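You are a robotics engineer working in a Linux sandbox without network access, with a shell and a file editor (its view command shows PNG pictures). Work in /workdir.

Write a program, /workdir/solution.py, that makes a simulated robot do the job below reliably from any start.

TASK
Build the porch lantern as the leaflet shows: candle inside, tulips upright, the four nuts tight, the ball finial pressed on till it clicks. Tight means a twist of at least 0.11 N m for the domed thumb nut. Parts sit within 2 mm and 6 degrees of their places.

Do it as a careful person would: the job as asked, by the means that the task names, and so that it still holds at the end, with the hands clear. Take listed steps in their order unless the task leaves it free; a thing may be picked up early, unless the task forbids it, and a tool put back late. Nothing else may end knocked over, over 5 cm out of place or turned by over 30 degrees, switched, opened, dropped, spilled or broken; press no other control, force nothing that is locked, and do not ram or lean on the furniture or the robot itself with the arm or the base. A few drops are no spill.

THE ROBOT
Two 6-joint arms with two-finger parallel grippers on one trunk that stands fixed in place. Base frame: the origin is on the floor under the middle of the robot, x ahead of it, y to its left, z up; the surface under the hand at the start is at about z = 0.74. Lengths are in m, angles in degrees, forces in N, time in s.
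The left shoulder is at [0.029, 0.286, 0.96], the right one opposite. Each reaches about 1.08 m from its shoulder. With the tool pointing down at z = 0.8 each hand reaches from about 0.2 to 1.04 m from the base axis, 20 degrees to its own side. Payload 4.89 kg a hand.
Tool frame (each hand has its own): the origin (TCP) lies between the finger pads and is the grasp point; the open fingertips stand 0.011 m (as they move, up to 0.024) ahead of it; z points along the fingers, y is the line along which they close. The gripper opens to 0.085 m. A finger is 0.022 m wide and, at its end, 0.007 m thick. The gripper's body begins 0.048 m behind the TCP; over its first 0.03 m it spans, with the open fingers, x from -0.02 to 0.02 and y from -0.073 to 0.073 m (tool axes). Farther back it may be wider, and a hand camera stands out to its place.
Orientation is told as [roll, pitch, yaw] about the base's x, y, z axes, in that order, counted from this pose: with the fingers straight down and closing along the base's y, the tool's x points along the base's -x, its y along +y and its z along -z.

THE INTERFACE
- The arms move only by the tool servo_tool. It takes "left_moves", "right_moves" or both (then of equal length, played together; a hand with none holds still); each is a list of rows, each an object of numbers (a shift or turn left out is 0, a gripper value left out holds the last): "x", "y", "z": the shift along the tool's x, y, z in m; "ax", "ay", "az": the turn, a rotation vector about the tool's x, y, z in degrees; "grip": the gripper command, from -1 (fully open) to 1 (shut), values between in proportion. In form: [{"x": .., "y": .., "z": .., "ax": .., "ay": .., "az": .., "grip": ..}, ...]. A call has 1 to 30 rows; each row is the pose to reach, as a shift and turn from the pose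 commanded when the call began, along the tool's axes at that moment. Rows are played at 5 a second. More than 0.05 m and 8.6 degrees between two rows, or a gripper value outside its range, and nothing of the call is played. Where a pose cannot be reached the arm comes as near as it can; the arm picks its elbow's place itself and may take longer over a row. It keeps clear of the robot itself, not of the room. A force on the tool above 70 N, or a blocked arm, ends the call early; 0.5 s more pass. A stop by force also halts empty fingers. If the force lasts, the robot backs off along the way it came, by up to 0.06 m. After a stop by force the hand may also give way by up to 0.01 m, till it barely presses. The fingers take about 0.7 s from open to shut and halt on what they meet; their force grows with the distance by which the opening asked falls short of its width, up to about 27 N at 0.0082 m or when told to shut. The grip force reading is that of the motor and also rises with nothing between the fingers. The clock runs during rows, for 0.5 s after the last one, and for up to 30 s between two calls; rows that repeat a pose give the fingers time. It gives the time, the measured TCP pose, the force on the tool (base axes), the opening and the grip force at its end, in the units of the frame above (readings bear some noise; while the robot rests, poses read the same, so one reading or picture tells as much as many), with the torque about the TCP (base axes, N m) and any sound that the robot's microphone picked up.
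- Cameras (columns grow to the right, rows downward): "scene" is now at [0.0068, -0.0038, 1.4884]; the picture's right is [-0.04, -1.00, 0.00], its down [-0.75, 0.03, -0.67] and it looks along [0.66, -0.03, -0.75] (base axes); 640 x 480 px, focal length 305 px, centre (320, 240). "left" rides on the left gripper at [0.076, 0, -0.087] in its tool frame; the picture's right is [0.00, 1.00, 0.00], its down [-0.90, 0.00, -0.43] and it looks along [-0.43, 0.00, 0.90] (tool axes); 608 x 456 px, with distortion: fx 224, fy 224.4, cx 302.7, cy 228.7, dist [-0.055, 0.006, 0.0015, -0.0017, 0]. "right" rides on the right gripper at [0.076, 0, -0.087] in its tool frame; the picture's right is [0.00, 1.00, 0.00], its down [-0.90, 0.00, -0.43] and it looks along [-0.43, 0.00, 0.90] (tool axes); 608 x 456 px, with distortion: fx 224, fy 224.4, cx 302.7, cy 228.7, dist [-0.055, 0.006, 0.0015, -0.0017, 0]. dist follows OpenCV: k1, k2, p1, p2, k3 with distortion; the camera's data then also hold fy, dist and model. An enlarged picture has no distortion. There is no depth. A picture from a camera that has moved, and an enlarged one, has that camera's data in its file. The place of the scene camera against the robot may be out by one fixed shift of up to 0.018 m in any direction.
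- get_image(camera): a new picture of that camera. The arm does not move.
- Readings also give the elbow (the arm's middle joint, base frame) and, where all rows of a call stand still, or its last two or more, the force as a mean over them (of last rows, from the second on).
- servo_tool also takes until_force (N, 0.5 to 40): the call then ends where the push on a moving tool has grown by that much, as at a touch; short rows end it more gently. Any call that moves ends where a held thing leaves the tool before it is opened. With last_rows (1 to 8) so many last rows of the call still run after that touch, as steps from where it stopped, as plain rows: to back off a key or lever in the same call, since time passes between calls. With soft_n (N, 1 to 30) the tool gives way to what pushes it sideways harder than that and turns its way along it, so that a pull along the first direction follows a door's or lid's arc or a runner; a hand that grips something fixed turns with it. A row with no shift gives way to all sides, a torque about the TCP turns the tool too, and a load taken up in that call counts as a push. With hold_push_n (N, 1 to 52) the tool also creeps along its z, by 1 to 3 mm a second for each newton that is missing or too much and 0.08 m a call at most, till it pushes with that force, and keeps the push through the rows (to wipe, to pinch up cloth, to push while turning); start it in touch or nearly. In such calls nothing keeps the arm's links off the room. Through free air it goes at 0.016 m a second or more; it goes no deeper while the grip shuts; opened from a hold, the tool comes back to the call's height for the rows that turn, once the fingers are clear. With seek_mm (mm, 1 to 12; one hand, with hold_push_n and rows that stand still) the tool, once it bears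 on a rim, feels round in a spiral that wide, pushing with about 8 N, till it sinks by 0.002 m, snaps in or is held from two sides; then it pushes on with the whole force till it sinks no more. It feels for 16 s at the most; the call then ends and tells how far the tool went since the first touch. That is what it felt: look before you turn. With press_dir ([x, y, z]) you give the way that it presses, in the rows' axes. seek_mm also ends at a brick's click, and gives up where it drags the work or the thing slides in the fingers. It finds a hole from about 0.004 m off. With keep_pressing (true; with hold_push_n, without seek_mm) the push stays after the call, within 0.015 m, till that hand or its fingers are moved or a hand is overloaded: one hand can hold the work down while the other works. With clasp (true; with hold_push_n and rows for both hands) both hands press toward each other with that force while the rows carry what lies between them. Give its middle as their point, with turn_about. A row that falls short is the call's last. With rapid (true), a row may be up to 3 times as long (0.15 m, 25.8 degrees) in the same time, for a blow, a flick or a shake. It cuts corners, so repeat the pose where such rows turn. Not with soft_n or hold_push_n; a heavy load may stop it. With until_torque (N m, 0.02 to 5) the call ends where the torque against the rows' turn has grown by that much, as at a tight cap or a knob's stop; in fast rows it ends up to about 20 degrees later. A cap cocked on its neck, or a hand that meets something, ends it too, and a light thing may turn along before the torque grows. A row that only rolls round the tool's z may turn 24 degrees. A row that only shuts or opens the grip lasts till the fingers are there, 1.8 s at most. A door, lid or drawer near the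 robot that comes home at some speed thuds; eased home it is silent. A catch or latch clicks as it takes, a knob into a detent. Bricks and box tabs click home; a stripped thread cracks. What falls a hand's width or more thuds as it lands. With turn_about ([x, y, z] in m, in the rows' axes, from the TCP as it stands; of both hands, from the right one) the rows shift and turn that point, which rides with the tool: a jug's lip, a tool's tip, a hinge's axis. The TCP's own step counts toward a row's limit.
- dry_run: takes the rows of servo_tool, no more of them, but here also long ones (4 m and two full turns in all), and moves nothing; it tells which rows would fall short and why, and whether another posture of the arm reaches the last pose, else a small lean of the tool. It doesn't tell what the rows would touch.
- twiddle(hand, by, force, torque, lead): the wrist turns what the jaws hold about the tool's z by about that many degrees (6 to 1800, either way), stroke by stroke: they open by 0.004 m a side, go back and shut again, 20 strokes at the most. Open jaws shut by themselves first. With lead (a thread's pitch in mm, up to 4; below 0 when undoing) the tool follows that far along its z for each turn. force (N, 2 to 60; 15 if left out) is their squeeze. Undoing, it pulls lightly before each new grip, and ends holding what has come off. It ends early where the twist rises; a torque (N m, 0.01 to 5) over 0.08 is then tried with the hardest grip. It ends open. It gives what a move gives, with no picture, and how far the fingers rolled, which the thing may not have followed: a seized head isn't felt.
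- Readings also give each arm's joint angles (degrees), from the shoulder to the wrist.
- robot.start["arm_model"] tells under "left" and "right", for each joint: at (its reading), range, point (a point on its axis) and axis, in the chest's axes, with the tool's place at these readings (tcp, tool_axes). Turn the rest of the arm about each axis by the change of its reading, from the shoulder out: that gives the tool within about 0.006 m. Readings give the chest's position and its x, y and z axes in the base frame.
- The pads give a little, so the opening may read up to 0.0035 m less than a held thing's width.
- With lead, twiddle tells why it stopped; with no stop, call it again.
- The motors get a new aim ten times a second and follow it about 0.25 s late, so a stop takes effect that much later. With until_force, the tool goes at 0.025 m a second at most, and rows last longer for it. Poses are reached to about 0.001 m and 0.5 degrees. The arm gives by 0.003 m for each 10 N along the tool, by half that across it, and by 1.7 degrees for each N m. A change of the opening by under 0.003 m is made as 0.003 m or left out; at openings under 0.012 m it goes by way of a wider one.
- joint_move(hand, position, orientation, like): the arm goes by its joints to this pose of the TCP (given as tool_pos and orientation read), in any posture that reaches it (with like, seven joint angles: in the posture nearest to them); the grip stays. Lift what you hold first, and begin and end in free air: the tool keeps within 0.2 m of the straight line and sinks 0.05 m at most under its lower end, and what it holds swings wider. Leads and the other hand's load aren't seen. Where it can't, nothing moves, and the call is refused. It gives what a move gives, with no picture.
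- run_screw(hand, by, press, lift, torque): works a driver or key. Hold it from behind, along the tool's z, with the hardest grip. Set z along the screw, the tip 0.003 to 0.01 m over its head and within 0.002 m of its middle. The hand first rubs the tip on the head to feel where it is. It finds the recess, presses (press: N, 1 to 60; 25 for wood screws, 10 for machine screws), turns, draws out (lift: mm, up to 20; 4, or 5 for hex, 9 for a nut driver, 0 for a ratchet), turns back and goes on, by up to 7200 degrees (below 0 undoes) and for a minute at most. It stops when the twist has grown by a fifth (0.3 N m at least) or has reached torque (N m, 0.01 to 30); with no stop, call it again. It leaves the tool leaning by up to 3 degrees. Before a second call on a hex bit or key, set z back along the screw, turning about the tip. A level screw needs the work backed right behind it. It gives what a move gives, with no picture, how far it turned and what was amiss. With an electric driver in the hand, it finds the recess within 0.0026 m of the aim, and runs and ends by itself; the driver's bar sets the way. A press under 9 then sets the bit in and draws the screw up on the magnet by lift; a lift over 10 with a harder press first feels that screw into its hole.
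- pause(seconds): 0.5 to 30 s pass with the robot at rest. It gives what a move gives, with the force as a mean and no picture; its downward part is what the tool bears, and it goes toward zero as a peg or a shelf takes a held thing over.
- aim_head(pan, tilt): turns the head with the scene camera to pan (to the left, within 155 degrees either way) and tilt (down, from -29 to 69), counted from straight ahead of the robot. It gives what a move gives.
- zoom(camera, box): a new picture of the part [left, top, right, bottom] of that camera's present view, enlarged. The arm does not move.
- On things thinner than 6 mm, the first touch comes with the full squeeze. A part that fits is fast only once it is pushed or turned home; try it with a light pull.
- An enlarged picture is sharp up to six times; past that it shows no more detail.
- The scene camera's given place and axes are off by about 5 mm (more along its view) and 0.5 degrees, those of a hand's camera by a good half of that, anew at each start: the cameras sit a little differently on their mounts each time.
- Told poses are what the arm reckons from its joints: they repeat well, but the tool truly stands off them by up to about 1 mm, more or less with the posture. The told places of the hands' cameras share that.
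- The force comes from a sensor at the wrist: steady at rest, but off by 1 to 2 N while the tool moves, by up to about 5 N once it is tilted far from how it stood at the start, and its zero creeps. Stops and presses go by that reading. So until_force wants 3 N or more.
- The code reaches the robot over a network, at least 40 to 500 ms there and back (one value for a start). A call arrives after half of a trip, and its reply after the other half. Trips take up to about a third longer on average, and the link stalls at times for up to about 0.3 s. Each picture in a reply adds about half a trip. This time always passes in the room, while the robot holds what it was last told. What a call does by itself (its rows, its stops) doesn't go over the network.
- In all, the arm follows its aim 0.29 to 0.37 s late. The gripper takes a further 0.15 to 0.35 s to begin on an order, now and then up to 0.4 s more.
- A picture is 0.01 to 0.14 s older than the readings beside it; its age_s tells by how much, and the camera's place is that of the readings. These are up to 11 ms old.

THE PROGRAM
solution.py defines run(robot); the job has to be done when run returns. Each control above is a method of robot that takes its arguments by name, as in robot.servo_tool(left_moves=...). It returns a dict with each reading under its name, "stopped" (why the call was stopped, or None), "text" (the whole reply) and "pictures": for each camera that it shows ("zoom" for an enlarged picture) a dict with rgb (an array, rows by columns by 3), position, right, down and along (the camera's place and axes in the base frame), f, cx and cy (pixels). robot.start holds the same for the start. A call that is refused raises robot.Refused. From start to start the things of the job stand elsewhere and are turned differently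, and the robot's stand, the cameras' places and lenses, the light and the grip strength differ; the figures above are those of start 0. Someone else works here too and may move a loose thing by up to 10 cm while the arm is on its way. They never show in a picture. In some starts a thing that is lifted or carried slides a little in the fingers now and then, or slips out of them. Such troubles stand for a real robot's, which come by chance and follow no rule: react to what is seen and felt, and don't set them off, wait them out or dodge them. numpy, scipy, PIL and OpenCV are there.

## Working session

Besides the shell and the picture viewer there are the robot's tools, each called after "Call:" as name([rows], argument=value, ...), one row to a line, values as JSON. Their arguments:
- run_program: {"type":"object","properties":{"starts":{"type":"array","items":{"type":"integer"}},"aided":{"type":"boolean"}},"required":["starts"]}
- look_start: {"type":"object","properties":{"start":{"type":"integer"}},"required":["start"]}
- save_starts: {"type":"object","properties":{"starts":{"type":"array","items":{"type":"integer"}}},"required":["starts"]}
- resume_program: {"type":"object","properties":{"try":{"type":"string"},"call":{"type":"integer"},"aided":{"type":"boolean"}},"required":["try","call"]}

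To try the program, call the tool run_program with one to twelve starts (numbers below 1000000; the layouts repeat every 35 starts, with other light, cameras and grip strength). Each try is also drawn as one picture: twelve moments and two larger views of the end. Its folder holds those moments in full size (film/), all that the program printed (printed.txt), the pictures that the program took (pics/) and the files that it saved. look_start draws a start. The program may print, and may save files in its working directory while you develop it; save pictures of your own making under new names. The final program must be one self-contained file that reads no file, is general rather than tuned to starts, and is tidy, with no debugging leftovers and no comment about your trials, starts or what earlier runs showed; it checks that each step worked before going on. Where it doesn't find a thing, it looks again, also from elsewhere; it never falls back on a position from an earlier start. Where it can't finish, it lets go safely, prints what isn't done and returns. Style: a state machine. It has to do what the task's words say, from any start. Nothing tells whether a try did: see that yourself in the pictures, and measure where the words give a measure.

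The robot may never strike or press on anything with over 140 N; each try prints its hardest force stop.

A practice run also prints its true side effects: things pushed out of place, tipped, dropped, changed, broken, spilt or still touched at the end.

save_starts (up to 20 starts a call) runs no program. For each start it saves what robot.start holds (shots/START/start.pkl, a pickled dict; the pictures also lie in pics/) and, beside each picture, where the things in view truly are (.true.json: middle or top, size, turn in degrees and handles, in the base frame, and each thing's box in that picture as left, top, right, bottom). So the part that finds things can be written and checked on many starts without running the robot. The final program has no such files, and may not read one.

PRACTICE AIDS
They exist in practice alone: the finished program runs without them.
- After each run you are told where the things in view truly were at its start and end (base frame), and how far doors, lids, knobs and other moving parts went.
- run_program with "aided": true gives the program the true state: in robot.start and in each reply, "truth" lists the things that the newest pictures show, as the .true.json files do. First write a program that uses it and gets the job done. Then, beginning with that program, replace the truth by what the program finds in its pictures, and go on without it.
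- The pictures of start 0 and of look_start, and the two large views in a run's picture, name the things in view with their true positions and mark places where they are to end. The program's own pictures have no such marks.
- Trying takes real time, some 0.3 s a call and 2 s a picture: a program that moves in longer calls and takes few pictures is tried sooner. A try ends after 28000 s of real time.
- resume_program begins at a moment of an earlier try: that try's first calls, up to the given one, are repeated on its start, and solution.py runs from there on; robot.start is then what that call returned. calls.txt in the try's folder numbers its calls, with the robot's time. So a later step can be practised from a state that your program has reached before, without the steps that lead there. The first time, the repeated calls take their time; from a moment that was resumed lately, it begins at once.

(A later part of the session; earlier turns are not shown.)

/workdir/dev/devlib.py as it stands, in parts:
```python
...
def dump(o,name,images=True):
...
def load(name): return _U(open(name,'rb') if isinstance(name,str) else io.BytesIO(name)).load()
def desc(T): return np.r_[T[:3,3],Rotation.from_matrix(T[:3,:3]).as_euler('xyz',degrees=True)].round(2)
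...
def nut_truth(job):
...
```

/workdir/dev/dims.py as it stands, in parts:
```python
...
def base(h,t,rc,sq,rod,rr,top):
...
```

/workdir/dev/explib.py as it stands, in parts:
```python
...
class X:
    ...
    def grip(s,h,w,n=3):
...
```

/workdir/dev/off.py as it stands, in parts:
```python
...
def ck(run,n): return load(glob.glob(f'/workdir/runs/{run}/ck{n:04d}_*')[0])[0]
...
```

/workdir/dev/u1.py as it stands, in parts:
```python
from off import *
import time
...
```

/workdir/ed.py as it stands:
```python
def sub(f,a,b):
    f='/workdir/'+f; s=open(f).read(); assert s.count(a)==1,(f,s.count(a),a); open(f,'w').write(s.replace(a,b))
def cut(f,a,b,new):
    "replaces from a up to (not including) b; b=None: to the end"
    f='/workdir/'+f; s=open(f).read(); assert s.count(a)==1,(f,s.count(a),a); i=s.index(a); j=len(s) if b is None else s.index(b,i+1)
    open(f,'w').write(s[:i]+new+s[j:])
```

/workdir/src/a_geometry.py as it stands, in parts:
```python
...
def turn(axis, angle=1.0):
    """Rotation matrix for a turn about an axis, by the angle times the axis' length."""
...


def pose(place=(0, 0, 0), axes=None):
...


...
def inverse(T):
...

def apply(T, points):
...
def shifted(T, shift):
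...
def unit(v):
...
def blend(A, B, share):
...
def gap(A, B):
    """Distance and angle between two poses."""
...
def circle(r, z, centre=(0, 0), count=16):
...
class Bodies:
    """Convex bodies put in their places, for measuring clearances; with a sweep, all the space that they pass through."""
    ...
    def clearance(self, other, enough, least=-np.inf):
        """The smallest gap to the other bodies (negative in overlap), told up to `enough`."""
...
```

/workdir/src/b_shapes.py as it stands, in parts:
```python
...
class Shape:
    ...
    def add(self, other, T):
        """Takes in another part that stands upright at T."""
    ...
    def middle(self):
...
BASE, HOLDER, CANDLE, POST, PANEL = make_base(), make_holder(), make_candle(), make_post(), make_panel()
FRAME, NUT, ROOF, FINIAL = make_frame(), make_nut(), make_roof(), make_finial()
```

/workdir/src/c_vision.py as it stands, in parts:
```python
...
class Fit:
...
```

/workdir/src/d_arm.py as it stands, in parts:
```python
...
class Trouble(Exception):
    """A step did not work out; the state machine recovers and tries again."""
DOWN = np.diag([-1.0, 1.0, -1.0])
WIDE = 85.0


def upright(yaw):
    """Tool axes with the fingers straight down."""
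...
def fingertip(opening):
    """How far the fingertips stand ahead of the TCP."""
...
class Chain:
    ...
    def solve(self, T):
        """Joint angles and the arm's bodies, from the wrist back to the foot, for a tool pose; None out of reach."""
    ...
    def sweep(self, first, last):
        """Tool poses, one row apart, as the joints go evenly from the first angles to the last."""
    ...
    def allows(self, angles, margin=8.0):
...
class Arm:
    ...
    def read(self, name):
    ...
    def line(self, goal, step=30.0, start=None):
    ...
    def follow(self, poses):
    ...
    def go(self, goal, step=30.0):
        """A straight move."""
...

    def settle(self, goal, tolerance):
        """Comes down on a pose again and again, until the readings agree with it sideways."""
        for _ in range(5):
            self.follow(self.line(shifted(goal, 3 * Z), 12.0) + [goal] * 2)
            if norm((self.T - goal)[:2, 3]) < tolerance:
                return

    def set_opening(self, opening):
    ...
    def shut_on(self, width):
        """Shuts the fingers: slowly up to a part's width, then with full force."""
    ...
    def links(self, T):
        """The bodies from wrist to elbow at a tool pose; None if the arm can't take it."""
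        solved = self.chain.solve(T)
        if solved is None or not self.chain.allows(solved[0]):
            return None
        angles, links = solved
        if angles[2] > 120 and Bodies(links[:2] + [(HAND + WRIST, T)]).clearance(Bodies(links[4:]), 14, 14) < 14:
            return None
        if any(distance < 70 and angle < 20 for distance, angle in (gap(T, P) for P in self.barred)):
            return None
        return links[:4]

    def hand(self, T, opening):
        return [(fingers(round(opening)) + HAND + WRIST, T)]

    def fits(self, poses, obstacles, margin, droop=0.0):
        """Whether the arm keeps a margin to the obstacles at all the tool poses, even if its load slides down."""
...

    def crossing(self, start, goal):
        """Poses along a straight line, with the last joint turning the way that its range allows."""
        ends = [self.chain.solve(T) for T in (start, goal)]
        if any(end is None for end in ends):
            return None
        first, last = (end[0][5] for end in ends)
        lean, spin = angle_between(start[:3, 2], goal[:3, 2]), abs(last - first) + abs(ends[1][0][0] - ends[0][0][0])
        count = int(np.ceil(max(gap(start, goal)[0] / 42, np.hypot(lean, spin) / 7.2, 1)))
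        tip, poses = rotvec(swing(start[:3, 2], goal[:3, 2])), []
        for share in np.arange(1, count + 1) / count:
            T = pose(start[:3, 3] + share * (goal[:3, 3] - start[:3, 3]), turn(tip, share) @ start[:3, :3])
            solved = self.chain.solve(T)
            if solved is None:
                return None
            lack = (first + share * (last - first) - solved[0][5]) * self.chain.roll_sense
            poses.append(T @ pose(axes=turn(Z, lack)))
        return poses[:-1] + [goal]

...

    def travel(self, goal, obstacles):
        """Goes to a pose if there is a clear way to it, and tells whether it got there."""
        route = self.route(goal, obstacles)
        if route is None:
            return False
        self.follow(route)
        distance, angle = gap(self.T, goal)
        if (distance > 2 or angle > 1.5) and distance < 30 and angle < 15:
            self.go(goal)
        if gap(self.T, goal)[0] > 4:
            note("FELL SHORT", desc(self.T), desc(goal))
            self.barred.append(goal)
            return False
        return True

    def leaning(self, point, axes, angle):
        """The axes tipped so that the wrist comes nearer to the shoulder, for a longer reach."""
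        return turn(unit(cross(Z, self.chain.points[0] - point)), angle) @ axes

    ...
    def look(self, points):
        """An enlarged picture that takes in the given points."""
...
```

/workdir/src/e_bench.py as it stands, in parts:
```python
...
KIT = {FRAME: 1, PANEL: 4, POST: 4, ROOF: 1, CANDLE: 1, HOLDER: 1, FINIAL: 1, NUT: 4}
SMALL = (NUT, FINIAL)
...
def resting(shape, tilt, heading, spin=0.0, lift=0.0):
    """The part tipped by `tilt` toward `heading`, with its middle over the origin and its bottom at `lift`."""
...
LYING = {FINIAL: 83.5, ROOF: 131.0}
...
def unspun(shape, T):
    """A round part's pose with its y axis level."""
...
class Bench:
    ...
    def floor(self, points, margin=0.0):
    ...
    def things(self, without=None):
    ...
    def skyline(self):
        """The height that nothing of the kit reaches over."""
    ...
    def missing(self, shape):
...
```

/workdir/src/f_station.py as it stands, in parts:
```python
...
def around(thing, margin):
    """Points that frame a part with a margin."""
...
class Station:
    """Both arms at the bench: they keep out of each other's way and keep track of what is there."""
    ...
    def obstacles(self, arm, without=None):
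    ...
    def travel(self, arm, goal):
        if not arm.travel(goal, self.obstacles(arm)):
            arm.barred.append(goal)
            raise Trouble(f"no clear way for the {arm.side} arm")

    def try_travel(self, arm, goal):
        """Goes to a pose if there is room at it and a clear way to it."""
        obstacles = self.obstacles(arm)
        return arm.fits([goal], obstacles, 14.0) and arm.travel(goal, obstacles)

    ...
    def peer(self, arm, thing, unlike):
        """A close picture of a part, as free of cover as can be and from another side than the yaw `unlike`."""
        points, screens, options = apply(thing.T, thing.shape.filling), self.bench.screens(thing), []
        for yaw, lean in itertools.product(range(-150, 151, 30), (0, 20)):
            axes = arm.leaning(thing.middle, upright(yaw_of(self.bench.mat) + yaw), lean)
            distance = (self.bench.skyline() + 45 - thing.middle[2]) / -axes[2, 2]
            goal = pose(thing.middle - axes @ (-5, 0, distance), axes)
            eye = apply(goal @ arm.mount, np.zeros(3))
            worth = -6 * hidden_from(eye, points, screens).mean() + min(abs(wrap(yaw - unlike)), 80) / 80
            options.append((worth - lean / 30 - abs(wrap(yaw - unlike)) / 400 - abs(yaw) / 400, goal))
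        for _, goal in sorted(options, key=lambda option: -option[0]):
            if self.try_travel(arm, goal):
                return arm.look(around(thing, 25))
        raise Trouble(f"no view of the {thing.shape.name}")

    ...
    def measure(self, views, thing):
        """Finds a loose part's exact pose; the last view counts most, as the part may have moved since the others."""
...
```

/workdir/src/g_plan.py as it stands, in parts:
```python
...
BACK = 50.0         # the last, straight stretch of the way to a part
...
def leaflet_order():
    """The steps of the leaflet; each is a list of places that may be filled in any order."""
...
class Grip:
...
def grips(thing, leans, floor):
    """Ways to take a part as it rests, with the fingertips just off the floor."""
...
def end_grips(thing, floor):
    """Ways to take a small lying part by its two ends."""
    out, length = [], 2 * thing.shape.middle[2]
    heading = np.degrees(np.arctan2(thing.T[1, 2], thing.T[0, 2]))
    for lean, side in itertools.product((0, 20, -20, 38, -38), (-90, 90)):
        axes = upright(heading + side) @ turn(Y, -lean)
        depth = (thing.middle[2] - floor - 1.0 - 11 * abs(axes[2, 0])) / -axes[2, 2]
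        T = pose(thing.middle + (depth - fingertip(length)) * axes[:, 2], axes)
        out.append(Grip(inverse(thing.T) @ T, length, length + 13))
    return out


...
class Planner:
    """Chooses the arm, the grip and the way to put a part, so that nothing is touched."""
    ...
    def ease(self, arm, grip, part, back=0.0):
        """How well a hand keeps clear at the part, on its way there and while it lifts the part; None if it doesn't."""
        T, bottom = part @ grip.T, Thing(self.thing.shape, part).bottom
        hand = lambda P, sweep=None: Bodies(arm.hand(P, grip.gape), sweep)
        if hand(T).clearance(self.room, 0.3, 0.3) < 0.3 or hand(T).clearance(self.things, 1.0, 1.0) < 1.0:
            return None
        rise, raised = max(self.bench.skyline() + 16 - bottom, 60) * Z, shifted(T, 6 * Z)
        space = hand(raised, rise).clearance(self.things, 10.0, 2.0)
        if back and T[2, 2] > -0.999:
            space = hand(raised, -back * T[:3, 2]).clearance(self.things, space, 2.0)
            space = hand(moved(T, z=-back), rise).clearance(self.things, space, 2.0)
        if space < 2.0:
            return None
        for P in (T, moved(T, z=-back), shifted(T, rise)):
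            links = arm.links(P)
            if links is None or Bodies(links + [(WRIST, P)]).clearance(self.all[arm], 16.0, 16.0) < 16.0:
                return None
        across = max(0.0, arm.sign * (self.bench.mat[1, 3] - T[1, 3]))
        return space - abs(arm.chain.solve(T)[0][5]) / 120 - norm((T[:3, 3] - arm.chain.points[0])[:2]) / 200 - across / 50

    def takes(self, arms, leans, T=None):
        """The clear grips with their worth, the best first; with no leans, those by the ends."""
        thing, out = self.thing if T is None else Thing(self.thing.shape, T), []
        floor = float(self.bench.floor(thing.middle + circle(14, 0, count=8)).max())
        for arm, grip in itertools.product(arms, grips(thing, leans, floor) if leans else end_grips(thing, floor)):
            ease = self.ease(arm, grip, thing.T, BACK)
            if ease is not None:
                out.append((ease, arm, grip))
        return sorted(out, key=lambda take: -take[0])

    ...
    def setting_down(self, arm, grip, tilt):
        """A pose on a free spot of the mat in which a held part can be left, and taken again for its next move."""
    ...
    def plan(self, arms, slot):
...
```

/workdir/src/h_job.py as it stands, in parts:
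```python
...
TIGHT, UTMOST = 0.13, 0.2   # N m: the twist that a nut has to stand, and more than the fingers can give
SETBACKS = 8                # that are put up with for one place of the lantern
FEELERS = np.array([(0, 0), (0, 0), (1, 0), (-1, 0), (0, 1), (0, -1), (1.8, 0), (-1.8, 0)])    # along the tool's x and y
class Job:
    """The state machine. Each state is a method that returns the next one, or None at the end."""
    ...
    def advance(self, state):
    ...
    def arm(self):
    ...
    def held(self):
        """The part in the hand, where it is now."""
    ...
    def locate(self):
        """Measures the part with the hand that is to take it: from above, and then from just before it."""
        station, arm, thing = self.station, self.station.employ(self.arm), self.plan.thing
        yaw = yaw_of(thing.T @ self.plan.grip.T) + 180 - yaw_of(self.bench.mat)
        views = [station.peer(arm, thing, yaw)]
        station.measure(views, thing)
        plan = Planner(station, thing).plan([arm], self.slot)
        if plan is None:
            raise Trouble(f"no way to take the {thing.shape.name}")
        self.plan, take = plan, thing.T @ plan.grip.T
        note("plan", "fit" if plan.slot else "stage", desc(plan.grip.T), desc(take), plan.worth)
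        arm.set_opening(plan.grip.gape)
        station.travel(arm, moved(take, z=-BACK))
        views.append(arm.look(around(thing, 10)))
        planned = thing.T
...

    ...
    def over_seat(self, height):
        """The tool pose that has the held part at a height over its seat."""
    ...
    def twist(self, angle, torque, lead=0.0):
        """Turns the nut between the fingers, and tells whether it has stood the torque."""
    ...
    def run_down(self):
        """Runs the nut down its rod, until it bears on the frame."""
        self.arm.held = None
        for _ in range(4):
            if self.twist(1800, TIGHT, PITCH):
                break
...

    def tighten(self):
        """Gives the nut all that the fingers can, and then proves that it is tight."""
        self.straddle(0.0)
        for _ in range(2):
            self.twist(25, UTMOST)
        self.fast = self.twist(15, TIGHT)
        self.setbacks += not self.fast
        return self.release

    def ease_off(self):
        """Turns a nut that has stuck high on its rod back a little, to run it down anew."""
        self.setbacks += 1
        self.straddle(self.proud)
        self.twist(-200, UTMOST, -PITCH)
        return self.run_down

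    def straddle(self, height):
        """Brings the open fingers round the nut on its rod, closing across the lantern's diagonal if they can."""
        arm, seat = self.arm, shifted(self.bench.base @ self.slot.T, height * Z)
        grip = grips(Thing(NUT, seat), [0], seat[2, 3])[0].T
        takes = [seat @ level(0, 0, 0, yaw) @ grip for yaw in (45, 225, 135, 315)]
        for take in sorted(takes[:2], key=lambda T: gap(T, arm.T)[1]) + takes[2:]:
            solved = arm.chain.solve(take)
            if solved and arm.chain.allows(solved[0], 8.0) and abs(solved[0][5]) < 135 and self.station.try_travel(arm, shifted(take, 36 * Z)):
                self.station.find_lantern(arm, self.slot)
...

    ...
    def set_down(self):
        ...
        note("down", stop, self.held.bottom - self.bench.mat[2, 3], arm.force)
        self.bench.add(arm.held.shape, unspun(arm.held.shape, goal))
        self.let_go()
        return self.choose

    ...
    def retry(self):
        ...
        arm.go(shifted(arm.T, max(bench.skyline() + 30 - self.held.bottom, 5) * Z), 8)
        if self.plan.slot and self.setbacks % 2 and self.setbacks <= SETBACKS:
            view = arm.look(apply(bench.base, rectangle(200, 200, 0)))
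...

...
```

```bash
cd /workdir && python3 - <<'E'
from ed import *
f='src/d_arm.py'
sub(f,'''        if any(distance < 70 and angle < 20 for distance, angle in (gap(T, P) for P in self.barred)):
            return None
        return links[:4]
''','''        return links[:4]

    def shuns(self, T):
        return any(distance < 70 and angle < 20 for distance, angle in (gap(T, P) for P in self.barred))
''')
cut(f,'    def crossing(self','    def travel(self','''    def perches(self, T, top, obstacles, margin, droop):
        """The poses straight over T, up to a height, at which the arm has room to swing away."""
        out = []
        for rise in np.arange(0, top - T[2, 3], 15):
            P = shifted(T, rise * Z)
            links = self.links(P)
            if rise > 15 and (links is None or Bodies(links).clearance(obstacles, 1, 1) < 1):
                break
            if self.fits([P], obstacles, margin, droop):
                out.append(P)
        return out

    def crossings(self, ups, overs, level):
        """Ways from one of the first poses to one of the others: direct ones near a height, then roundabout ones."""
        nearest = lambda poses, height: int(np.argmin([abs(T[2, 3] - height) for T in poses]))
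        pairs = dict.fromkeys((nearest(ups, level + extra), nearest(overs, level + extra))
                              for extra in (0, 20, 50, 90, 140, 200, 260, -60, -130, -400))
        ends = [(ups[i], overs[j], self.chain.solve(ups[i])[0], self.chain.solve(overs[j])[0]) for i, j in pairs]
        for up, over, first, last in ends:
            yield [up] + self.chain.sweep(first, last)[:-1] + [over]
        for detour, (up, over, first, last) in zip(DETOURS, itertools.cycle(ends)):
            via = (first + last) / 2 + detour
            if self.chain.allows(via):
                yield [up] + self.chain.sweep(first, via) + self.chain.sweep(via, last)[:-1] + [over]

    def route(self, goal, obstacles):
        """A way up, across and down to a pose that keeps as clear of the obstacles as it can."""
        start, level = self.T, max(self.T[2, 3], goal[2, 3])
        for margin, droop in [(14, 14)] * bool(self.held) + [(14, 0), (6, 0), (2, 0)]:
            ups, overs = (self.perches(T, level + 260, obstacles, margin, droop) for T in (start, goal))
            for way in self.crossings(ups, overs, level) if ups and overs else ():
                rise = self.line(way[0], 35) + way[:1] if way[0][2, 3] > start[2, 3] + 1 else []
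                fall = way[-1:] + self.line(goal, 25, way[-1]) if way[-1][2, 3] > goal[2, 3] + 1 else []
                halves = (blend(a, b, 0.5) for a, b in zip(way, way[1:]))
                if self.fits(itertools.chain(way, halves), obstacles, margin, droop) and self.fits(fall, obstacles, 0.5):
                    return rise + way[1:] + fall + [goal] * 3
        return None

''')
sub(f,'''WIDE = 85.0
''','''WIDE = 85.0
DETOURS = np.random.default_rng(0).normal(0, (20, 18, 22, 22, 15, 0), (50, 6))     # offsets of the joints
''')
f='src/f_station.py'
sub(f,'''        if not arm.travel(goal, self.obstacles(arm)):
            arm.barred.append(goal)
            raise Trouble(f"no clear way for the {arm.side} arm")
''','''        if not arm.travel(goal, self.obstacles(arm)):
            raise Trouble(f"no clear way for the {arm.side} arm")
''')
sub(f,"return arm.fits([goal], obstacles, 14.0) and arm.travel(goal, obstacles)","return not arm.shuns(goal) and arm.fits([goal], obstacles, 14.0) and arm.travel(goal, obstacles)")
f='src/d_arm.py'
cut(f,'    def travel(self','    def leaning(','''    def travel(self, goal, obstacles):
        """Goes to a pose if there is a clear way to it, and tells whether it got there."""
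        route = self.route(goal, obstacles)
        if route:
            self.follow(route)
            distance, angle = gap(self.T, goal)
            if (distance > 2 or angle > 1.5) and distance < 30 and angle < 15:
                self.go(goal)
            if gap(self.T, goal)[0] < 4:
                return True
        note("FELL SHORT", bool(route), desc(self.T), desc(goal))
        self.barred.append(goal)
        return False

''')
f='src/g_plan.py'
sub(f,'''            links = arm.links(P)
            if links is None or''','''            links = arm.links(P)
            if links is None or arm.shuns(P) or''')
E
cat > dev/fake.py <<'E'
"""Kinematic dry run of the whole state machine on saved layouts (no vision, no physics)."""
from off import *
import time,random
NAMES={'lantern base':BASE,'candle holder':HOLDER,'battery candle':CANDLE,'grooved corner post':POST,'tulip panel':PANEL,'lantern top frame':FRAME,'lantern roof':ROOF,'domed thumb nut':NUT,'ball finial':FINIAL}
QUIET=[True]; LINES=[]
def note(*a,lead='  .'):
    t=' '.join([lead]+[str(x) for x in a]); LINES.append(t)
    if not QUIET[0]: print(t,flush=True)
def log(t): note(t,lead='#')
class Ref(Exception): pass
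class Fake:
    Refused=Ref
    def __init__(s,n): s.start=pickle.load(open(f'/workdir/shots/{n}/start.pkl','rb')); s.rows=0; s.last={}
def layout(n,job,rng):
    seen={}
    for c in ('scene','left','right'):
        for t in json.load(open(f'/workdir/shots/{n}/pics/000_{c}.true.json'))['things']: seen[(t['name'],tuple(t['centre']))]=t
    T=list(seen.values()); b=job.bench
    fr=[t for t in T if 'frame' in t['name']][0]
    F=level(fr['centre'][0]*1000,fr['centre'][1]*1000,749,fr['yaw']+90); b.mat=F@MATOFF; b.leaflet=b.mat@LEAFOFF
    for t in T:
        sh=NAMES.get(t['name']); c=np.array(t['centre'])*1000
        if sh is BASE: b.base=level(c[0],c[1],749,t['yaw'])
        elif sh in SMALL: b.add(sh,shifted(resting(sh,LYING.get(sh,90),t['yaw']+90),(*c[:2],b.floor(c))))
        elif sh: b.add(sh,level(c[0],c[1],761 if sh is FRAME else b.floor(c,-10),t['yaw']+(90*rng.integers(4) if sh is POST else 0)))
    for sh in KIT:
        while b.missing(sh)>0:
            p=apply(b.mat,(rng.uniform(-170,120),rng.uniform(-380,380),0)); p[2]=b.floor(p)
            P=shifted(resting(sh,LYING.get(sh,90) if sh in SMALL else 0,rng.uniform(0,360)),p)
            if Bodies([(sh.solids,P)]).clearance(Bodies(b.things()),30)>=18: b.add(sh,P)
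_j=ck('024_start22',607) if glob.glob('/workdir/runs/024_start22/ck0607*') else load(sorted(glob.glob('/workdir/runs/024_start22/ck*'))[0])[0]
_j=load(sorted(glob.glob('/workdir/runs/024_start22/ck*'))[0])[0]
MATOFF=inverse(level(670,255,749,0))@_j.bench.mat; MATOFF[2,3]=0; LEAFOFF=inverse(_j.bench.mat)@_j.bench.leaflet
def play(self,poses,opening=None,**o):
    poses=list(poses); T=self.T; stop=None
    for P in poses:
        d,a=gap(T,P)
        if d>50 or a>8.6: raise Trouble(f'ROW TOO LONG {d:.0f} {a:.1f}')
        s=self.chain.solve(P)
        if s is None or not self.chain.allows(s[0],0): note('UNREACHABLE ROW',desc(P),lead='#'); break
        T=P; self.robot.rows+=1
    if o.get('until_force') and self.held and JOB[0].plan.slot:
        j=JOB[0]; floor=j.over_seat({NUT:6,FINIAL:0 if o['until_force']>20 else 5}.get(j.slot.shape,0))
        if T[2,3]<floor[2,3]: T=floor; stop='force'
        if o['until_force']>20: self.heard='snap'
    self.readings[self.side+'_tool_pos']=T[:3,3]/1000
    self.readings[self.side+'_orientation']=Rotation.from_matrix(T[:3,:3]@DOWN.T).as_euler('xyz',degrees=True)
    if opening is not None: self.readings[self.side+'_opening']=(opening or JOB[0].plan.grip.width)/1000
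    return stop
JOB=[None]
Arm.play=play; Arm.look=lambda s,p:type('V',(),{'blockers':[]})()
Station.measure=Station.measure_held=Station.measure_both=Station.find_lantern=lambda *a:None
Station.measure_fitted=lambda s,arm,slot:Fit(s.bench.base@slot.T,1,99,1)
Bench.verify=lambda *a:None
Job.twist=lambda *a,**k:True
Job.strain=lambda *a,**k:0.14
def calibrate(views,shape,guess,c):
    if len(views)<6: note('FEW CAL VIEWS',len(views),lead='#')
    return c,guess
Bench.search_base=lambda s,*a:s.base
Bench.refine_mat=Bench.search=lambda *a:None
Station.find_mat=lambda s:None
def dry(n,seed=0,tweak=None):
    r=Fake(n); job=JOB[0]=Job(r); rng=np.random.default_rng(seed); LINES.clear(); layout(n,job,rng)
    if tweak: tweak(job,rng)
    state=job.survey; t=time.time(); grasps=0
    while state:
        note(f'[{r.rows}] {state.__name__}',job.slot.shape.name if job.slot else '',job.plan.arm.side if job.plan else '',lead='')
        grasps+=state.__name__=='grasp'
        if grasps>70: log('LOOP'); break
        state=job.advance(state)
    bad=[l for l in LINES if l.startswith('#') and 'fitted' not in l or 'SHORT' in l]
    print(n,seed,'base',desc(job.bench.base)[[0,1,5]].round(),'rows',r.rows,'grasps',grasps,f'{time.time()-t:.0f}s',*[b[:110] for b in bad[:6]+bad[6:][-1:]],sep=' | ',flush=True)
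    return job
if __name__=='__main__':
    import warnings; warnings.simplefilter('ignore')
    if sys.argv[1]=='v': QUIET[0]=False; sys.argv.pop(1)
    for a in sys.argv[1:]: dry(*map(int,a.split(':')))
E
cd dev && export OMP_NUM_THREADS=1 OPENBLAS_NUM_THREADS=1 && sed -i 's/^from off import \*/exec(open("\/workdir\/dev\/off.py").read())/' fake.py && (timeout 550 python3 fake.py 5 13 4 > /tmp/a.txt 2>&1 & timeout 550 python3 fake.py 11 7 20 > /tmp/b.txt 2>&1; wait; cat /tmp/a.txt /tmp/b.txt)
```

```text
5 | 0 | base | [775.  46. -76.] | rows | 8159 | grasps | 71 | 387s | # LOOP
13 | 0 | base | [ 421.  -51. -114.] | rows | 3131 | grasps | 19 | 24s | # locate: no view of the nut | # locate: no view of the nut | # locate: no view of the nut | # locate: no view of the nut | # locate: no view of the nut | # locate: no view of the nut | # not done: nut, roof, finial
4 | 0 | base | [552. -43.  80.] | rows | 3095 | grasps | 19 | 14s | # choose: no way to take a nut | # choose: no way to take a nut | # choose: no way to take a nut | # choose: no way to take a nut | # choose: no way to take a nut | # choose: no way to take a nut | # not done: nut, roof, finial
11 | 0 | base | [ 713.   27. -162.] | rows | 3832 | grasps | 25 | 42s | # the lantern is built
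7 | 0 | base | [682.   3.  19.] | rows | 3726 | grasps | 25 | 39s | # the lantern is built
20 | 0 | base | [677.   7. -90.] | rows | 3729 | grasps | 24 | 39s | # the lantern is built
```

```bash
cd /workdir/dev && export OMP_NUM_THREADS=1 OPENBLAS_NUM_THREADS=1 && cat > u2.py <<'E'
exec(open('/workdir/dev/fake.py').read().split("if __name__")[0])
import warnings; warnings.simplefilter('ignore')
for n in (13,4):
    job=dry(n); b=job.bench
    print('mat',desc(b.mat).round())
    for t in b.loose: print(t.shape.name,t.middle.round(),desc(t.T).round())
    print([ (desc(T).round()) for s,T in b.fixtures])
    print(*LINES[-45:-30],sep='\n')
    dump(b,f'/workdir/tmp/b{n}.pkl')
E
python3 u2.py 2>&1 | cut -c1-400; (python3 - <<'E'
exec(open('/workdir/dev/fake.py').read().split("if __name__")[0])
r=Fake(5); job=Job(r); layout(5,job,np.random.default_rng(0)); b=job.bench
for sl in leaflet_order()[5]:
    seat=b.base@sl.T; print(seat[:3,3].round())
    for arm in job.station.arms:
        out=[]
        for h in (27,45,70,90):
            s=arm.chain.solve(pose(seat[:3,3]+h*Z,upright(0)))
            out.append(None if s is None else s[0][2].round())
        print('  ',arm.side,out)
E
)
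```

```text
13 | 0 | base | [ 421.  -51. -114.] | rows | 3131 | grasps | 19 | 27s | # locate: no view of the nut | # locate: no view of the nut | # locate: no view of the nut | # locate: no view of the nut | # locate: no view of the nut | # locate: no view of the nut | # not done: nut, roof, finial
mat [393. -50. 749.   0.   0.  -1.]
roof [ 533. -423.  780.] [ 533. -423.  749.    0.    0.   33.]
finial [ 228. -415.  751.] [ 222. -401.  749.    0.   84.  -67.]
nut [279. 209. 757.] [274. 200. 757. -60.  90.   0.]
[array([396.,  70., 749.,   0.,   0., 179.]), array([ 367., -209.,  749.,    0.,    0.,  -91.]), array([476.,  69., 749.,   0.,   0.,  89.]), array([ 412., -210.,  749.,    0.,    0.,  -91.]), array([396., 130., 749.,   0.,   0., 179.]), array([ 457., -211.,  749.,    0.,    0.,  -91.]), array([476., 129., 749.,   0.,   0.,  89.]), array([ 502., -211.,  749.,    0.,    0.,  -91.]), array([473., 24
  . plan stage [-17.44   0.    10.    -0.    90.     0.  ] [246.12 202.73 774.54 180.     0.   -66.  ] -115.24238110653852
 [2976] grasp nut right
  . grasp 0.0 16.2 16.2 [0. 0. 0.] [ 0.  0.  0. -0.  0.  0.]
 [3004] set_down nut right
  . down None -3.0 [0. 0. 0.]
 [3042] choose nut right
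 [3042] locate nut left
# locate: no view of the nut
 [3075] recover nut left
 [3087] choose nut 
 [3087] locate nut left
# locate: no view of the nut
 [3087] recover nut left
 [3091] choose nut 
 [3091] locate nut left
4 | 0 | base | [552. -43.  80.] | rows | 3095 | grasps | 19 | 16s | # choose: no way to take a nut | # choose: no way to take a nut | # choose: no way to take a nut | # choose: no way to take a nut | # choose: no way to take a nut | # choose: no way to take a nut | # not done: nut, roof, finial
mat [488. -24. 749.   0.   0.  -0.]
roof [ 566. -347.  780.] [ 566. -347.  749.    0.    0.   19.]
finial [ 330. -392.  751.] [ 324. -379.  749.    0.   84.  -67.]
nut [319. 247. 749.] [309. 245. 749. -12.  90.   0.]
[array([488.,  95., 749.,   0.,   0., 180.]), array([ 464., -185.,  749.,    0.,    0.,  -90.]), array([568.,  96., 749.,   0.,   0.,  90.]), array([ 509., -185.,  749.,    0.,    0.,  -90.]), array([488., 155., 749.,   0.,   0., 180.]), array([ 554., -184.,  749.,    0.,    0.,  -90.]), array([568., 156., 749.,   0.,   0.,  90.]), array([ 599., -184.,  749.,    0.,    0.,  -90.]), array([563., 27
 [2966] grasp nut left
  . grasp 0.0 16.2 16.2 [0. 0. 0.] [0. 0. 0. 0. 0. 0.]
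 [2994] carry nut left
 [3006] align nut left
  . align 5.684341886080802e-14 4.403573430839459e-16 38.80000000000001
 [3011] insert nut left
  . lower True 6.0 [0. 0. 0.] [0. 0. 0.]
 [3028] run_down nut left
 [3028] release nut left
 [3037] check nut left
 [3037] tighten nut left
 [3059] release nut left
 [3065] check nut left
# fitted a nut
 [3065] choose nut left
[836.  10. 897.]
   left [np.float64(27.0), np.float64(24.0), np.float64(18.0), None]
   right [np.float64(21.0), np.float64(17.0), None, None]
[811. 107. 897.]
   left [np.float64(53.0), np.float64(51.0), np.float64(48.0), np.float64(46.0)]
   right [None, None, None, None]
[714.  82. 897.]
   left [np.float64(73.0), np.float64(72.0), np.float64(69.0), np.float64(67.0)]
   right [np.float64(49.0), np.float64(47.0), np.float64(45.0), np.float64(42.0)]
[739. -15. 897.]
   left [np.float64(55.0), np.float64(53.0), np.float64(51.0), np.float64(48.0)]
   right [np.float64(59.0), np.float64(58.0), np.float64(56.0), np.float64(53.0)]
```

```bash
cd /workdir/dev && export OMP_NUM_THREADS=1 OPENBLAS_NUM_THREADS=1 && python3 - <<'E' 2>&1 | grep -v -i warn
exec(open('/workdir/dev/fake.py').read().split("if __name__")[0])
for n in range(25):
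    r=Fake(n); job=Job(r); layout(n,job,np.random.default_rng(0)); b=job.bench; out=[]
    for sl in leaflet_order()[5]:
        seat=b.base@sl.T; best=-999
        for arm in job.station.arms:
            for d in range(-100,200,5):
                p=seat[:3,3]+60*Z; u=unit((p-arm.chain.points[0])*(1,1,0))
                if arm.links(pose(p+d*u,upright(0))) is None: break
                best=max(best,d)
        out.append(best)
    print(n,desc(b.base)[[0,1,5]].round(),'mat',desc(b.mat)[[0,1,5]].round(),sorted(out))
E
cd ..; grep -hE "left the tool|slipped|not in the hand|SLID" runs/01[0-9]*/log.txt runs/024*/log.txt | cut -c1-150 | sort | uniq -c | sort -rn | head -40
```

```text
0 [615.  -6.  87.] mat [645.  10.  -0.] [165, 180, 195, 195]
1 [575.  30.  91.] mat [537.  52.   1.] [190, 195, 195, 195]
2 [388. -53. -19.] mat [445. -43.  -0.] [195, 195, 195, 195]
3 [474.  73. -89.] mat [435.  71.   1.] [195, 195, 195, 195]
4 [552. -43.  80.] mat [488. -24.  -0.] [190, 195, 195, 195]
5 [775.  46. -76.] mat [696.  50.  -1.] [5, 70, 90, 145]
6 [535.  60. -90.] mat [495.  60.  -0.] [195, 195, 195, 195]
7 [682.   3.  19.] mat [646.  21.  -1.] [95, 140, 190, 195]
8 [ 521.  -66. -164.] mat [489. -51.  -0.] [195, 195, 195, 195]
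9 [485. 110. -90.] mat [445. 110.  -0.] [195, 195, 195, 195]
10 [412. -35. -14.] mat [393. -52.  -1.] [195, 195, 195, 195]
11 [ 713.   27. -162.] mat [686.  40.  -1.] [55, 120, 150, 190]
12 [470.  88. -92.] mat [541.  81.  -0.] [195, 195, 195, 195]
13 [ 421.  -51. -114.] mat [393. -50.  -1.] [195, 195, 195, 195]
14 [ 427.  -18. -100.] mat [490.  -9.   1.] [195, 195, 195, 195]
15 [509.  84. -81.] mat [495. 110.  -0.] [195, 195, 195, 195]
16 [452.  73. 148.] mat [388.  72.   2.] [195, 195, 195, 195]
17 [635. -29. -90.] mat [593. -29.  -0.] [140, 170, 195, 195]
18 [614. 121. -78.] mat [545. 110.  -0.] [185, 195, 195, 195]
19 [410.  65.  90.] mat [395.  60.  -0.] [195, 195, 195, 195]
20 [677.   7. -90.] mat [639.   7.  -0.] [115, 125, 195, 195]
21 [634. -63.  88.] mat [545. -48.  -0.] [135, 190, 195, 195]
22 [554. -50. 180.] mat [595. -40.  -0.] [195, 195, 195, 195]
23 [361.  52. -80.] mat [395.  60.  -0.] [195, 195, 195, 195]
24 [ 442.   38. -112.] mat [446.  38.  -1.] [195, 195, 195, 195]
      1 # set_down: the right arm stopped in row 6 (right hand): the held thing left the tool; the commanded pose is now the measured one
      1 # set_down: the right arm stopped in row 16 (right hand): the held thing left the tool; the commanded pose is now the measured one
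      1 # grasp: the right arm stopped in row 4 (right hand): the held thing left the tool; the commanded pose is now the measured one
      1 # carry: the right arm stopped in row 4 (right hand): the held thing left the tool; the commanded pose is now the measured one
      1   . held SLID [-0.87  0.2   3.21  0.09  0.36  0.15] 0.87 0.96 39 0.81 0.87
      1   . held SLID [-0.61 -0.01  2.14  0.01  0.24  0.05] 0.91 0.99 33 0.83 0.91
      1   . held SLID [-0.53  0.18 18.91  0.08 -0.06  0.19] 0.91 0.99 36 0.55 0.91
      1   . held SLID [-0.32 -0.06  1.38 -0.   -1.85 -0.06] 0.87 0.95 38 0.8 0.87
      1   . held SLID [-0.06  0.06 14.04  0.08  0.44  0.2 ] 0.92 0.93 83 0.42 0.92
      1   . held SLID [ 0.84 -0.09 24.36 -0.04 -0.29  0.11] 0.89 0.99 35 0.59 0.89
      1   . held SLID [ 0.29 -0.03  4.15 -0.08 -0.02  0.04] 0.8 0.78 44 0.72 0.8
      1   . held SLID [ 0.08 -0.   23.46 -0.03  0.05  0.03] 0.96 0.99 32 0.58 0.96
```

```bash
cd /workdir && python3 - <<'E'
from ed import *
f='src/g_plan.py'
sub(f,"rise, raised = max(self.bench.skyline() + 16 - bottom, 60) * Z, shifted(T, 6 * Z)","rise, raised = max(self.bench.skyline() + 16 - bottom, 30) * Z, shifted(T, 6 * Z)")
sub(f,'''    for lean, side in itertools.product((0, 20, -20, 38, -38), (-90, 90)):
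        axes = upright(heading + side) @ turn(Y, -lean)
        depth = (thing.middle[2] - floor - 1.0 - 11 * abs(axes[2, 0])) / -axes[2, 2]
        T = pose(thing.middle + (depth - fingertip(length)) * axes[:, 2], axes)
        out.append(Grip(inverse(thing.T) @ T, length, length + 13))
    return out''','''    for (lean, aside), side in itertools.product(((0, 0), (20, 0), (-20, 0), (38, 0), (-38, 0), (0, 6), (0, -6)), (-90, 90)):
        axes = upright(heading + side) @ turn(Y, -lean)
        depth = (thing.middle[2] - floor - 1.0 - 11 * abs(axes[2, 0])) / -axes[2, 2]
        T = pose(thing.middle + axes @ (aside, 0, depth - fingertip(length)), axes)
        out += [Grip(inverse(thing.T) @ T, length, length + 13)] * bool(depth > 1)
    return out''')
sub(f,'''        floor = float(self.bench.floor(thing.middle + circle(14, 0, count=8)).max())
        for arm, grip in itertools.product(arms, grips(thing, leans, floor) if leans else end_grips(thing, floor)):
            ease = self.ease(arm, grip, thing.T, BACK)
            if ease is not None:
                out.append((ease, arm, grip))
''','''        for floor in set(self.bench.floor(thing.middle + circle(25, 0, count=8))):
            for arm, grip in itertools.product(arms, grips(thing, leans, floor) if leans else end_grips(thing, floor)):
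                ease = self.ease(arm, grip, thing.T, BACK)
                if ease is not None:
                    out.append((ease + (self.bench.mat[2, 3] - floor) / 8, arm, grip))
''')
f='src/f_station.py'
sub(f,'''        """A close picture of a part, as free of cover as can be and from another side than the yaw `unlike`."""''','''        """A close picture of a part, as free of cover as can be and from another side than the yaw `unlike`; or none."""''')
sub(f,'''                return arm.look(around(thing, 25))
        raise Trouble(f"no view of the {thing.shape.name}")''','''                return [arm.look(around(thing, 25))]
        return []''')
f='src/d_arm.py'
sub(f,'''    def settle(self, goal''','''    def rise(self, height):
        """Goes straight up by a height, or by as much of it as the arm reaches."""
        goals = (shifted(self.T, share * height * Z) for share in (1, 0.85, 0.7, 0.55))
        self.go(next((T for T in goals if self.links(T)), shifted(self.T, 0.4 * height * Z)), 12)

    def settle(self, goal''')
f='src/h_job.py'
sub(f,'''        views = [station.peer(arm, thing, yaw)]
        station.measure(views, thing)
''','''        views = station.peer(arm, thing, yaw)
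        if views:
            station.measure(views, thing)
''')
sub(f,'''        arm.held = None
        arm.go(shifted(arm.T, 50 * Z), 12)''','''        arm.held = None
        arm.rise(50)''')
sub(f,'''        self.straddle(0.0)
        for _ in range(2):
            self.twist(25, UTMOST)
        self.fast = self.twist(15, TIGHT)
        self.setbacks += not self.fast
        return self.release
''','''        self.straddle(0.0)
        self.twist(25, UTMOST)
        self.fast = self.strain() >= TIGHT - 0.04
        self.setbacks += not self.fast
        return self.release

    def strain(self):
        """Turns the nut with the hardest grip till the fingers slip, and tells the greatest twist felt."""
        arm, felt = self.arm, []
        arm.shut_on(self.plan.grip.width)
        start, first = arm.T, arm.read("torque")[2]
        for angle in range(3, 28, 3):
            arm.play([start @ level(0, 0, 0, angle)] * 2)
            felt.append(arm.read("torque")[2])
        grip = arm.read("grip_force")
        arm.set_opening(self.plan.grip.gape)
        note("strain", grip, first, np.array(felt), arm.read("torque")[2], nut_truth(self))
        return max(felt) - arm.read("torque")[2]
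''')
sub(f,'''        self.arm.held = None
        for _ in range(4):''','''        self.arm.held = None
        note("before", nut_truth(self))
        for _ in range(4):''')
sub(f,'''            if solved and arm.chain.allows(solved[0], 8.0) and abs(solved[0][5]) < 135 and self.station.try_travel(arm, shifted(take, 36 * Z)):''','''            if solved and abs(solved[0][5]) < 135 and self.station.try_travel(arm, shifted(take, 33 * Z)):''')
sub(f,'''        self.bench.add(arm.held.shape, unspun(arm.held.shape, goal))
''','''        self.bench.add(arm.held.shape, unspun(arm.held.shape, goal))
        self.setbacks += 0.5
''')
sub(f,"if self.plan.slot and self.setbacks % 2 and self.setbacks <= SETBACKS:","if self.plan.slot and int(self.setbacks) % 2 and self.setbacks <= SETBACKS:")
sub(f,"SETBACKS = 8  ","SETBACKS = 12 ")
E
cd dev; export OMP_NUM_THREADS=1 OPENBLAS_NUM_THREADS=1; (timeout 570 python3 fake.py 5 13 4 0 1 2 3 6 8 9 10 > /tmp/a.txt 2>&1 & timeout 570 python3 fake.py 12 14 15 16 17 18 19 21 22 23 24 > /tmp/b.txt 2>&1; wait; cat /tmp/a.txt /tmp/b.txt | cut -c1-400)
```

```text
5 | 0 | base | [775.  46. -76.] | rows | 3755 | grasps | 25 | 24s | # the lantern is built
13 | 0 | base | [ 421.  -51. -114.] | rows | 3866 | grasps | 25 | 29s | # the lantern is built
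4 | 0 | base | [552. -43.  80.] | rows | 3095 | grasps | 19 | 17s | # choose: no way to take a nut | # choose: no way to take a nut | # choose: no way to take a nut | # choose: no way to take a nut | # choose: no way to take a nut | # choose: no way to take a nut | # not done: nut, roof, finial
0 | 0 | base | [615.  -6.  87.] | rows | 3863 | grasps | 25 | 22s | # the lantern is built
1 | 0 | base | [575.  30.  91.] | rows | 2777 | grasps | 17 | 17s | # choose: no way to take a nut | # choose: no way to take a nut | # choose: no way to take a nut | # choose: no way to take a nut | # choose: no way to take a nut | # choose: no way to take a nut | # not done: nut, roof, finial
2 | 0 | base | [388. -53. -19.] | rows | 2645 | grasps | 16 | 13s | # choose: no way to take a nut | # choose: no way to take a nut | # choose: no way to take a nut | # choose: no way to take a nut | # choose: no way to take a nut | # choose: no way to take a nut | # not done: nut, nut, roof, finial
3 | 0 | base | [474.  73. -89.] | rows | 2994 | grasps | 19 | 16s | # choose: no way to take a nut | # choose: no way to take a nut | # choose: no way to take a nut | # choose: no way to take a nut | # choose: no way to take a nut | # choose: no way to take a nut | # not done: nut, roof, finial
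6 | 0 | base | [535.  60. -90.] | rows | 2729 | grasps | 17 | 17s | # choose: no way to take a nut | # choose: no way to take a nut | # choose: no way to take a nut | # choose: no way to take a nut | # choose: no way to take a nut | # choose: no way to take a nut | # not done: nut, roof, finial
8 | 0 | base | [ 521.  -66. -164.] | rows | 3790 | grasps | 24 | 21s | # the lantern is built
9 | 0 | base | [485. 110. -90.] | rows | 2906 | grasps | 18 | 16s | # choose: no way to take a nut | # choose: no way to take a nut | # choose: no way to take a nut | # choose: no way to take a nut | # choose: no way to take a nut | # choose: no way to take a nut | # not done: nut, roof, finial
10 | 0 | base | [412. -35. -14.] | rows | 2892 | grasps | 17 | 16s | # choose: no way to take a nut | # choose: no way to take a nut | # choose: no way to take a nut | # choose: no way to take a nut | # choose: no way to take a nut | # choose: no way to take a nut | # not done: nut, roof, finial
12 | 0 | base | [470.  88. -92.] | rows | 2726 | grasps | 17 | 19s | # choose: no way to take a nut | # choose: no way to take a nut | # choose: no way to take a nut | # choose: no way to take a nut | # choose: no way to take a nut | # choose: no way to take a nut | # not done: nut, roof, finial
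14 | 0 | base | [ 427.  -18. -100.] | rows | 2646 | grasps | 16 | 17s | # choose: no way to take a nut | # choose: no way to take a nut | # choose: no way to take a nut | # choose: no way to take a nut | # choose: no way to take a nut | # choose: no way to take a nut | # not done: nut, nut, roof, finial
15 | 0 | base | [509.  84. -81.] | rows | 3046 | grasps | 19 | 16s | # choose: no way to take a nut | # choose: no way to take a nut | # choose: no way to take a nut | # choose: no way to take a nut | # choose: no way to take a nut | # choose: no way to take a nut | # not done: nut, roof, finial
16 | 0 | base | [452.  73. 148.] | rows | 3005 | grasps | 18 | 16s | # choose: no way to take a nut | # choose: no way to take a nut | # choose: no way to take a nut | # choose: no way to take a nut | # choose: no way to take a nut | # choose: no way to take a nut | # not done: nut, roof, finial
17 | 0 | base | [635. -29. -90.] | rows | 3827 | grasps | 25 | 27s | # the lantern is built
18 | 0 | base | [614. 121. -78.] | rows | 2443 | grasps | 15 | 13s | # choose: no way to take a nut | # choose: no way to take a nut | # choose: no way to take a nut | # choose: no way to take a nut | # choose: no way to take a nut | # choose: no way to take a nut | # not done: nut, nut, roof, finial
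19 | 0 | base | [410.  65.  90.] | rows | 2981 | grasps | 18 | 18s | # choose: no way to take a nut | # choose: no way to take a nut | # choose: no way to take a nut | # choose: no way to take a nut | # choose: no way to take a nut | # choose: no way to take a nut | # not done: nut, roof, finial
21 | 0 | base | [634. -63.  88.] | rows | 3807 | grasps | 25 | 25s | # the lantern is built
22 | 0 | base | [554. -50. 180.] | rows | 3814 | grasps | 25 | 21s | # the lantern is built
23 | 0 | base | [361.  52. -80.] | rows | 2893 | grasps | 17 | 25s | # choose: no way to take a nut | # choose: no way to take a nut | # choose: no way to take a nut | # choose: no way to take a nut | # choose: no way to take a nut | # choose: no way to take a nut | # not done: nut, roof, finial
24 | 0 | base | [ 442.   38. -112.] | rows | 3224 | grasps | 20 | 16s | # choose: no way to take a nut | # choose: no way to take a nut | # choose: no way to take a nut | # choose: no way to take a nut | # choose: no way to take a nut | # choose: no way to take a nut | # not done: nut, roof, finial
```

```bash
cd /workdir/dev; export OMP_NUM_THREADS=1 OPENBLAS_NUM_THREADS=1; cat > u3.py <<'E'
exec(open('/workdir/dev/fake.py').read().split("if __name__")[0])
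import warnings; warnings.simplefilter('ignore')
for n in (1,2,18):
    job=dry(n); b=job.bench
    for t in b.loose:
        if t.shape is NUT:
            print(t.shape.name,apply(inverse(b.mat),t.middle).round(),t.middle.round(),'axis',t.T[:3,2].round(2))
            P=Planner(job.station,t)
            for leans in ((-55,),(40,),(90,-90),(75,-75),()):
                tk=P.takes(job.station.arms,leans); print('   ',leans,len(tk),[ (round(e,1),a.side) for e,a,g in tk[:3]], tk and P.setting_down(tk[0][1],tk[0][2],90) is not None)
E
python3 u3.py 2>&1 | cut -c1-200; cd ..; for s in $(seq 0 24); do python3 tr2.py $s; done | grep -oE "(nut|finial) -?[0-9]+,-?[0-9]+ z[0-9.]+ y-?[0-9]+( t[0-9]+)?" | tr '\n' ';'
```

```text
1 | 0 | base | [575.  30.  91.] | rows | 2777 | grasps | 17 | 12s | # choose: no way to take a nut | # choose: no way to take a nut | # choose: no way to take a nut | # choose: no way to take a nut | 
nut [-169.  272.    0.] [363. 321. 749.] axis [0.98 0.21 0.  ]
    (-55,) 0 [] []
    (40,) 0 [] []
    (90, -90) 0 [] []
    (75, -75) 0 [] []
    () 0 [] []
2 | 0 | base | [388. -53. -19.] | rows | 2645 | grasps | 16 | 12s | # choose: no way to take a nut | # choose: no way to take a nut | # choose: no way to take a nut | # choose: no way to take a nut | 
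nut [168. 257.   0.] [613. 214. 749.] axis [-0.45 -0.89  0.  ]
    (-55,) 0 [] []
    (40,) 0 [] []
    (90, -90) 0 [] []
    (75, -75) 0 [] []
    () 0 [] []
nut [-169.  272.    0.] [276. 228. 749.] axis [0.98 0.21 0.  ]
    (-55,) 0 [] []
    (40,) 0 [] []
    (90, -90) 0 [] []
    (75, -75) 0 [] []
    () 0 [] []
18 | 0 | base | [614. 121. -78.] | rows | 2443 | grasps | 15 | 11s | # choose: no way to take a nut | # choose: no way to take a nut | # choose: no way to take a nut | # choose: no way to take a nut |
nut [-165.  176.    0.] [380. 286. 749.] axis [-1.    0.09  0.  ]
    (-55,) 0 [] []
    (40,) 0 [] []
    (90, -90) 0 [] []
    (75, -75) 0 [] []
    () 0 [] []
nut [-169.  272.    0.] [376. 381. 749.] axis [0.98 0.21 0.  ]
    (-55,) 0 [] []
    (40,) 0 [] []
    (90, -90) 0 [] []
    (75, -75) 0 [] []
    () 0 [] []
nut 93,-38 z0.748 y153;nut 107,-62 z0.748 y91;nut 92,-36 z0.748 y-148;nut 96,-92 z0.747 y-5;nut -240,-119 z0.748 y85;nut -242,-375 z0.747 y-170;
```

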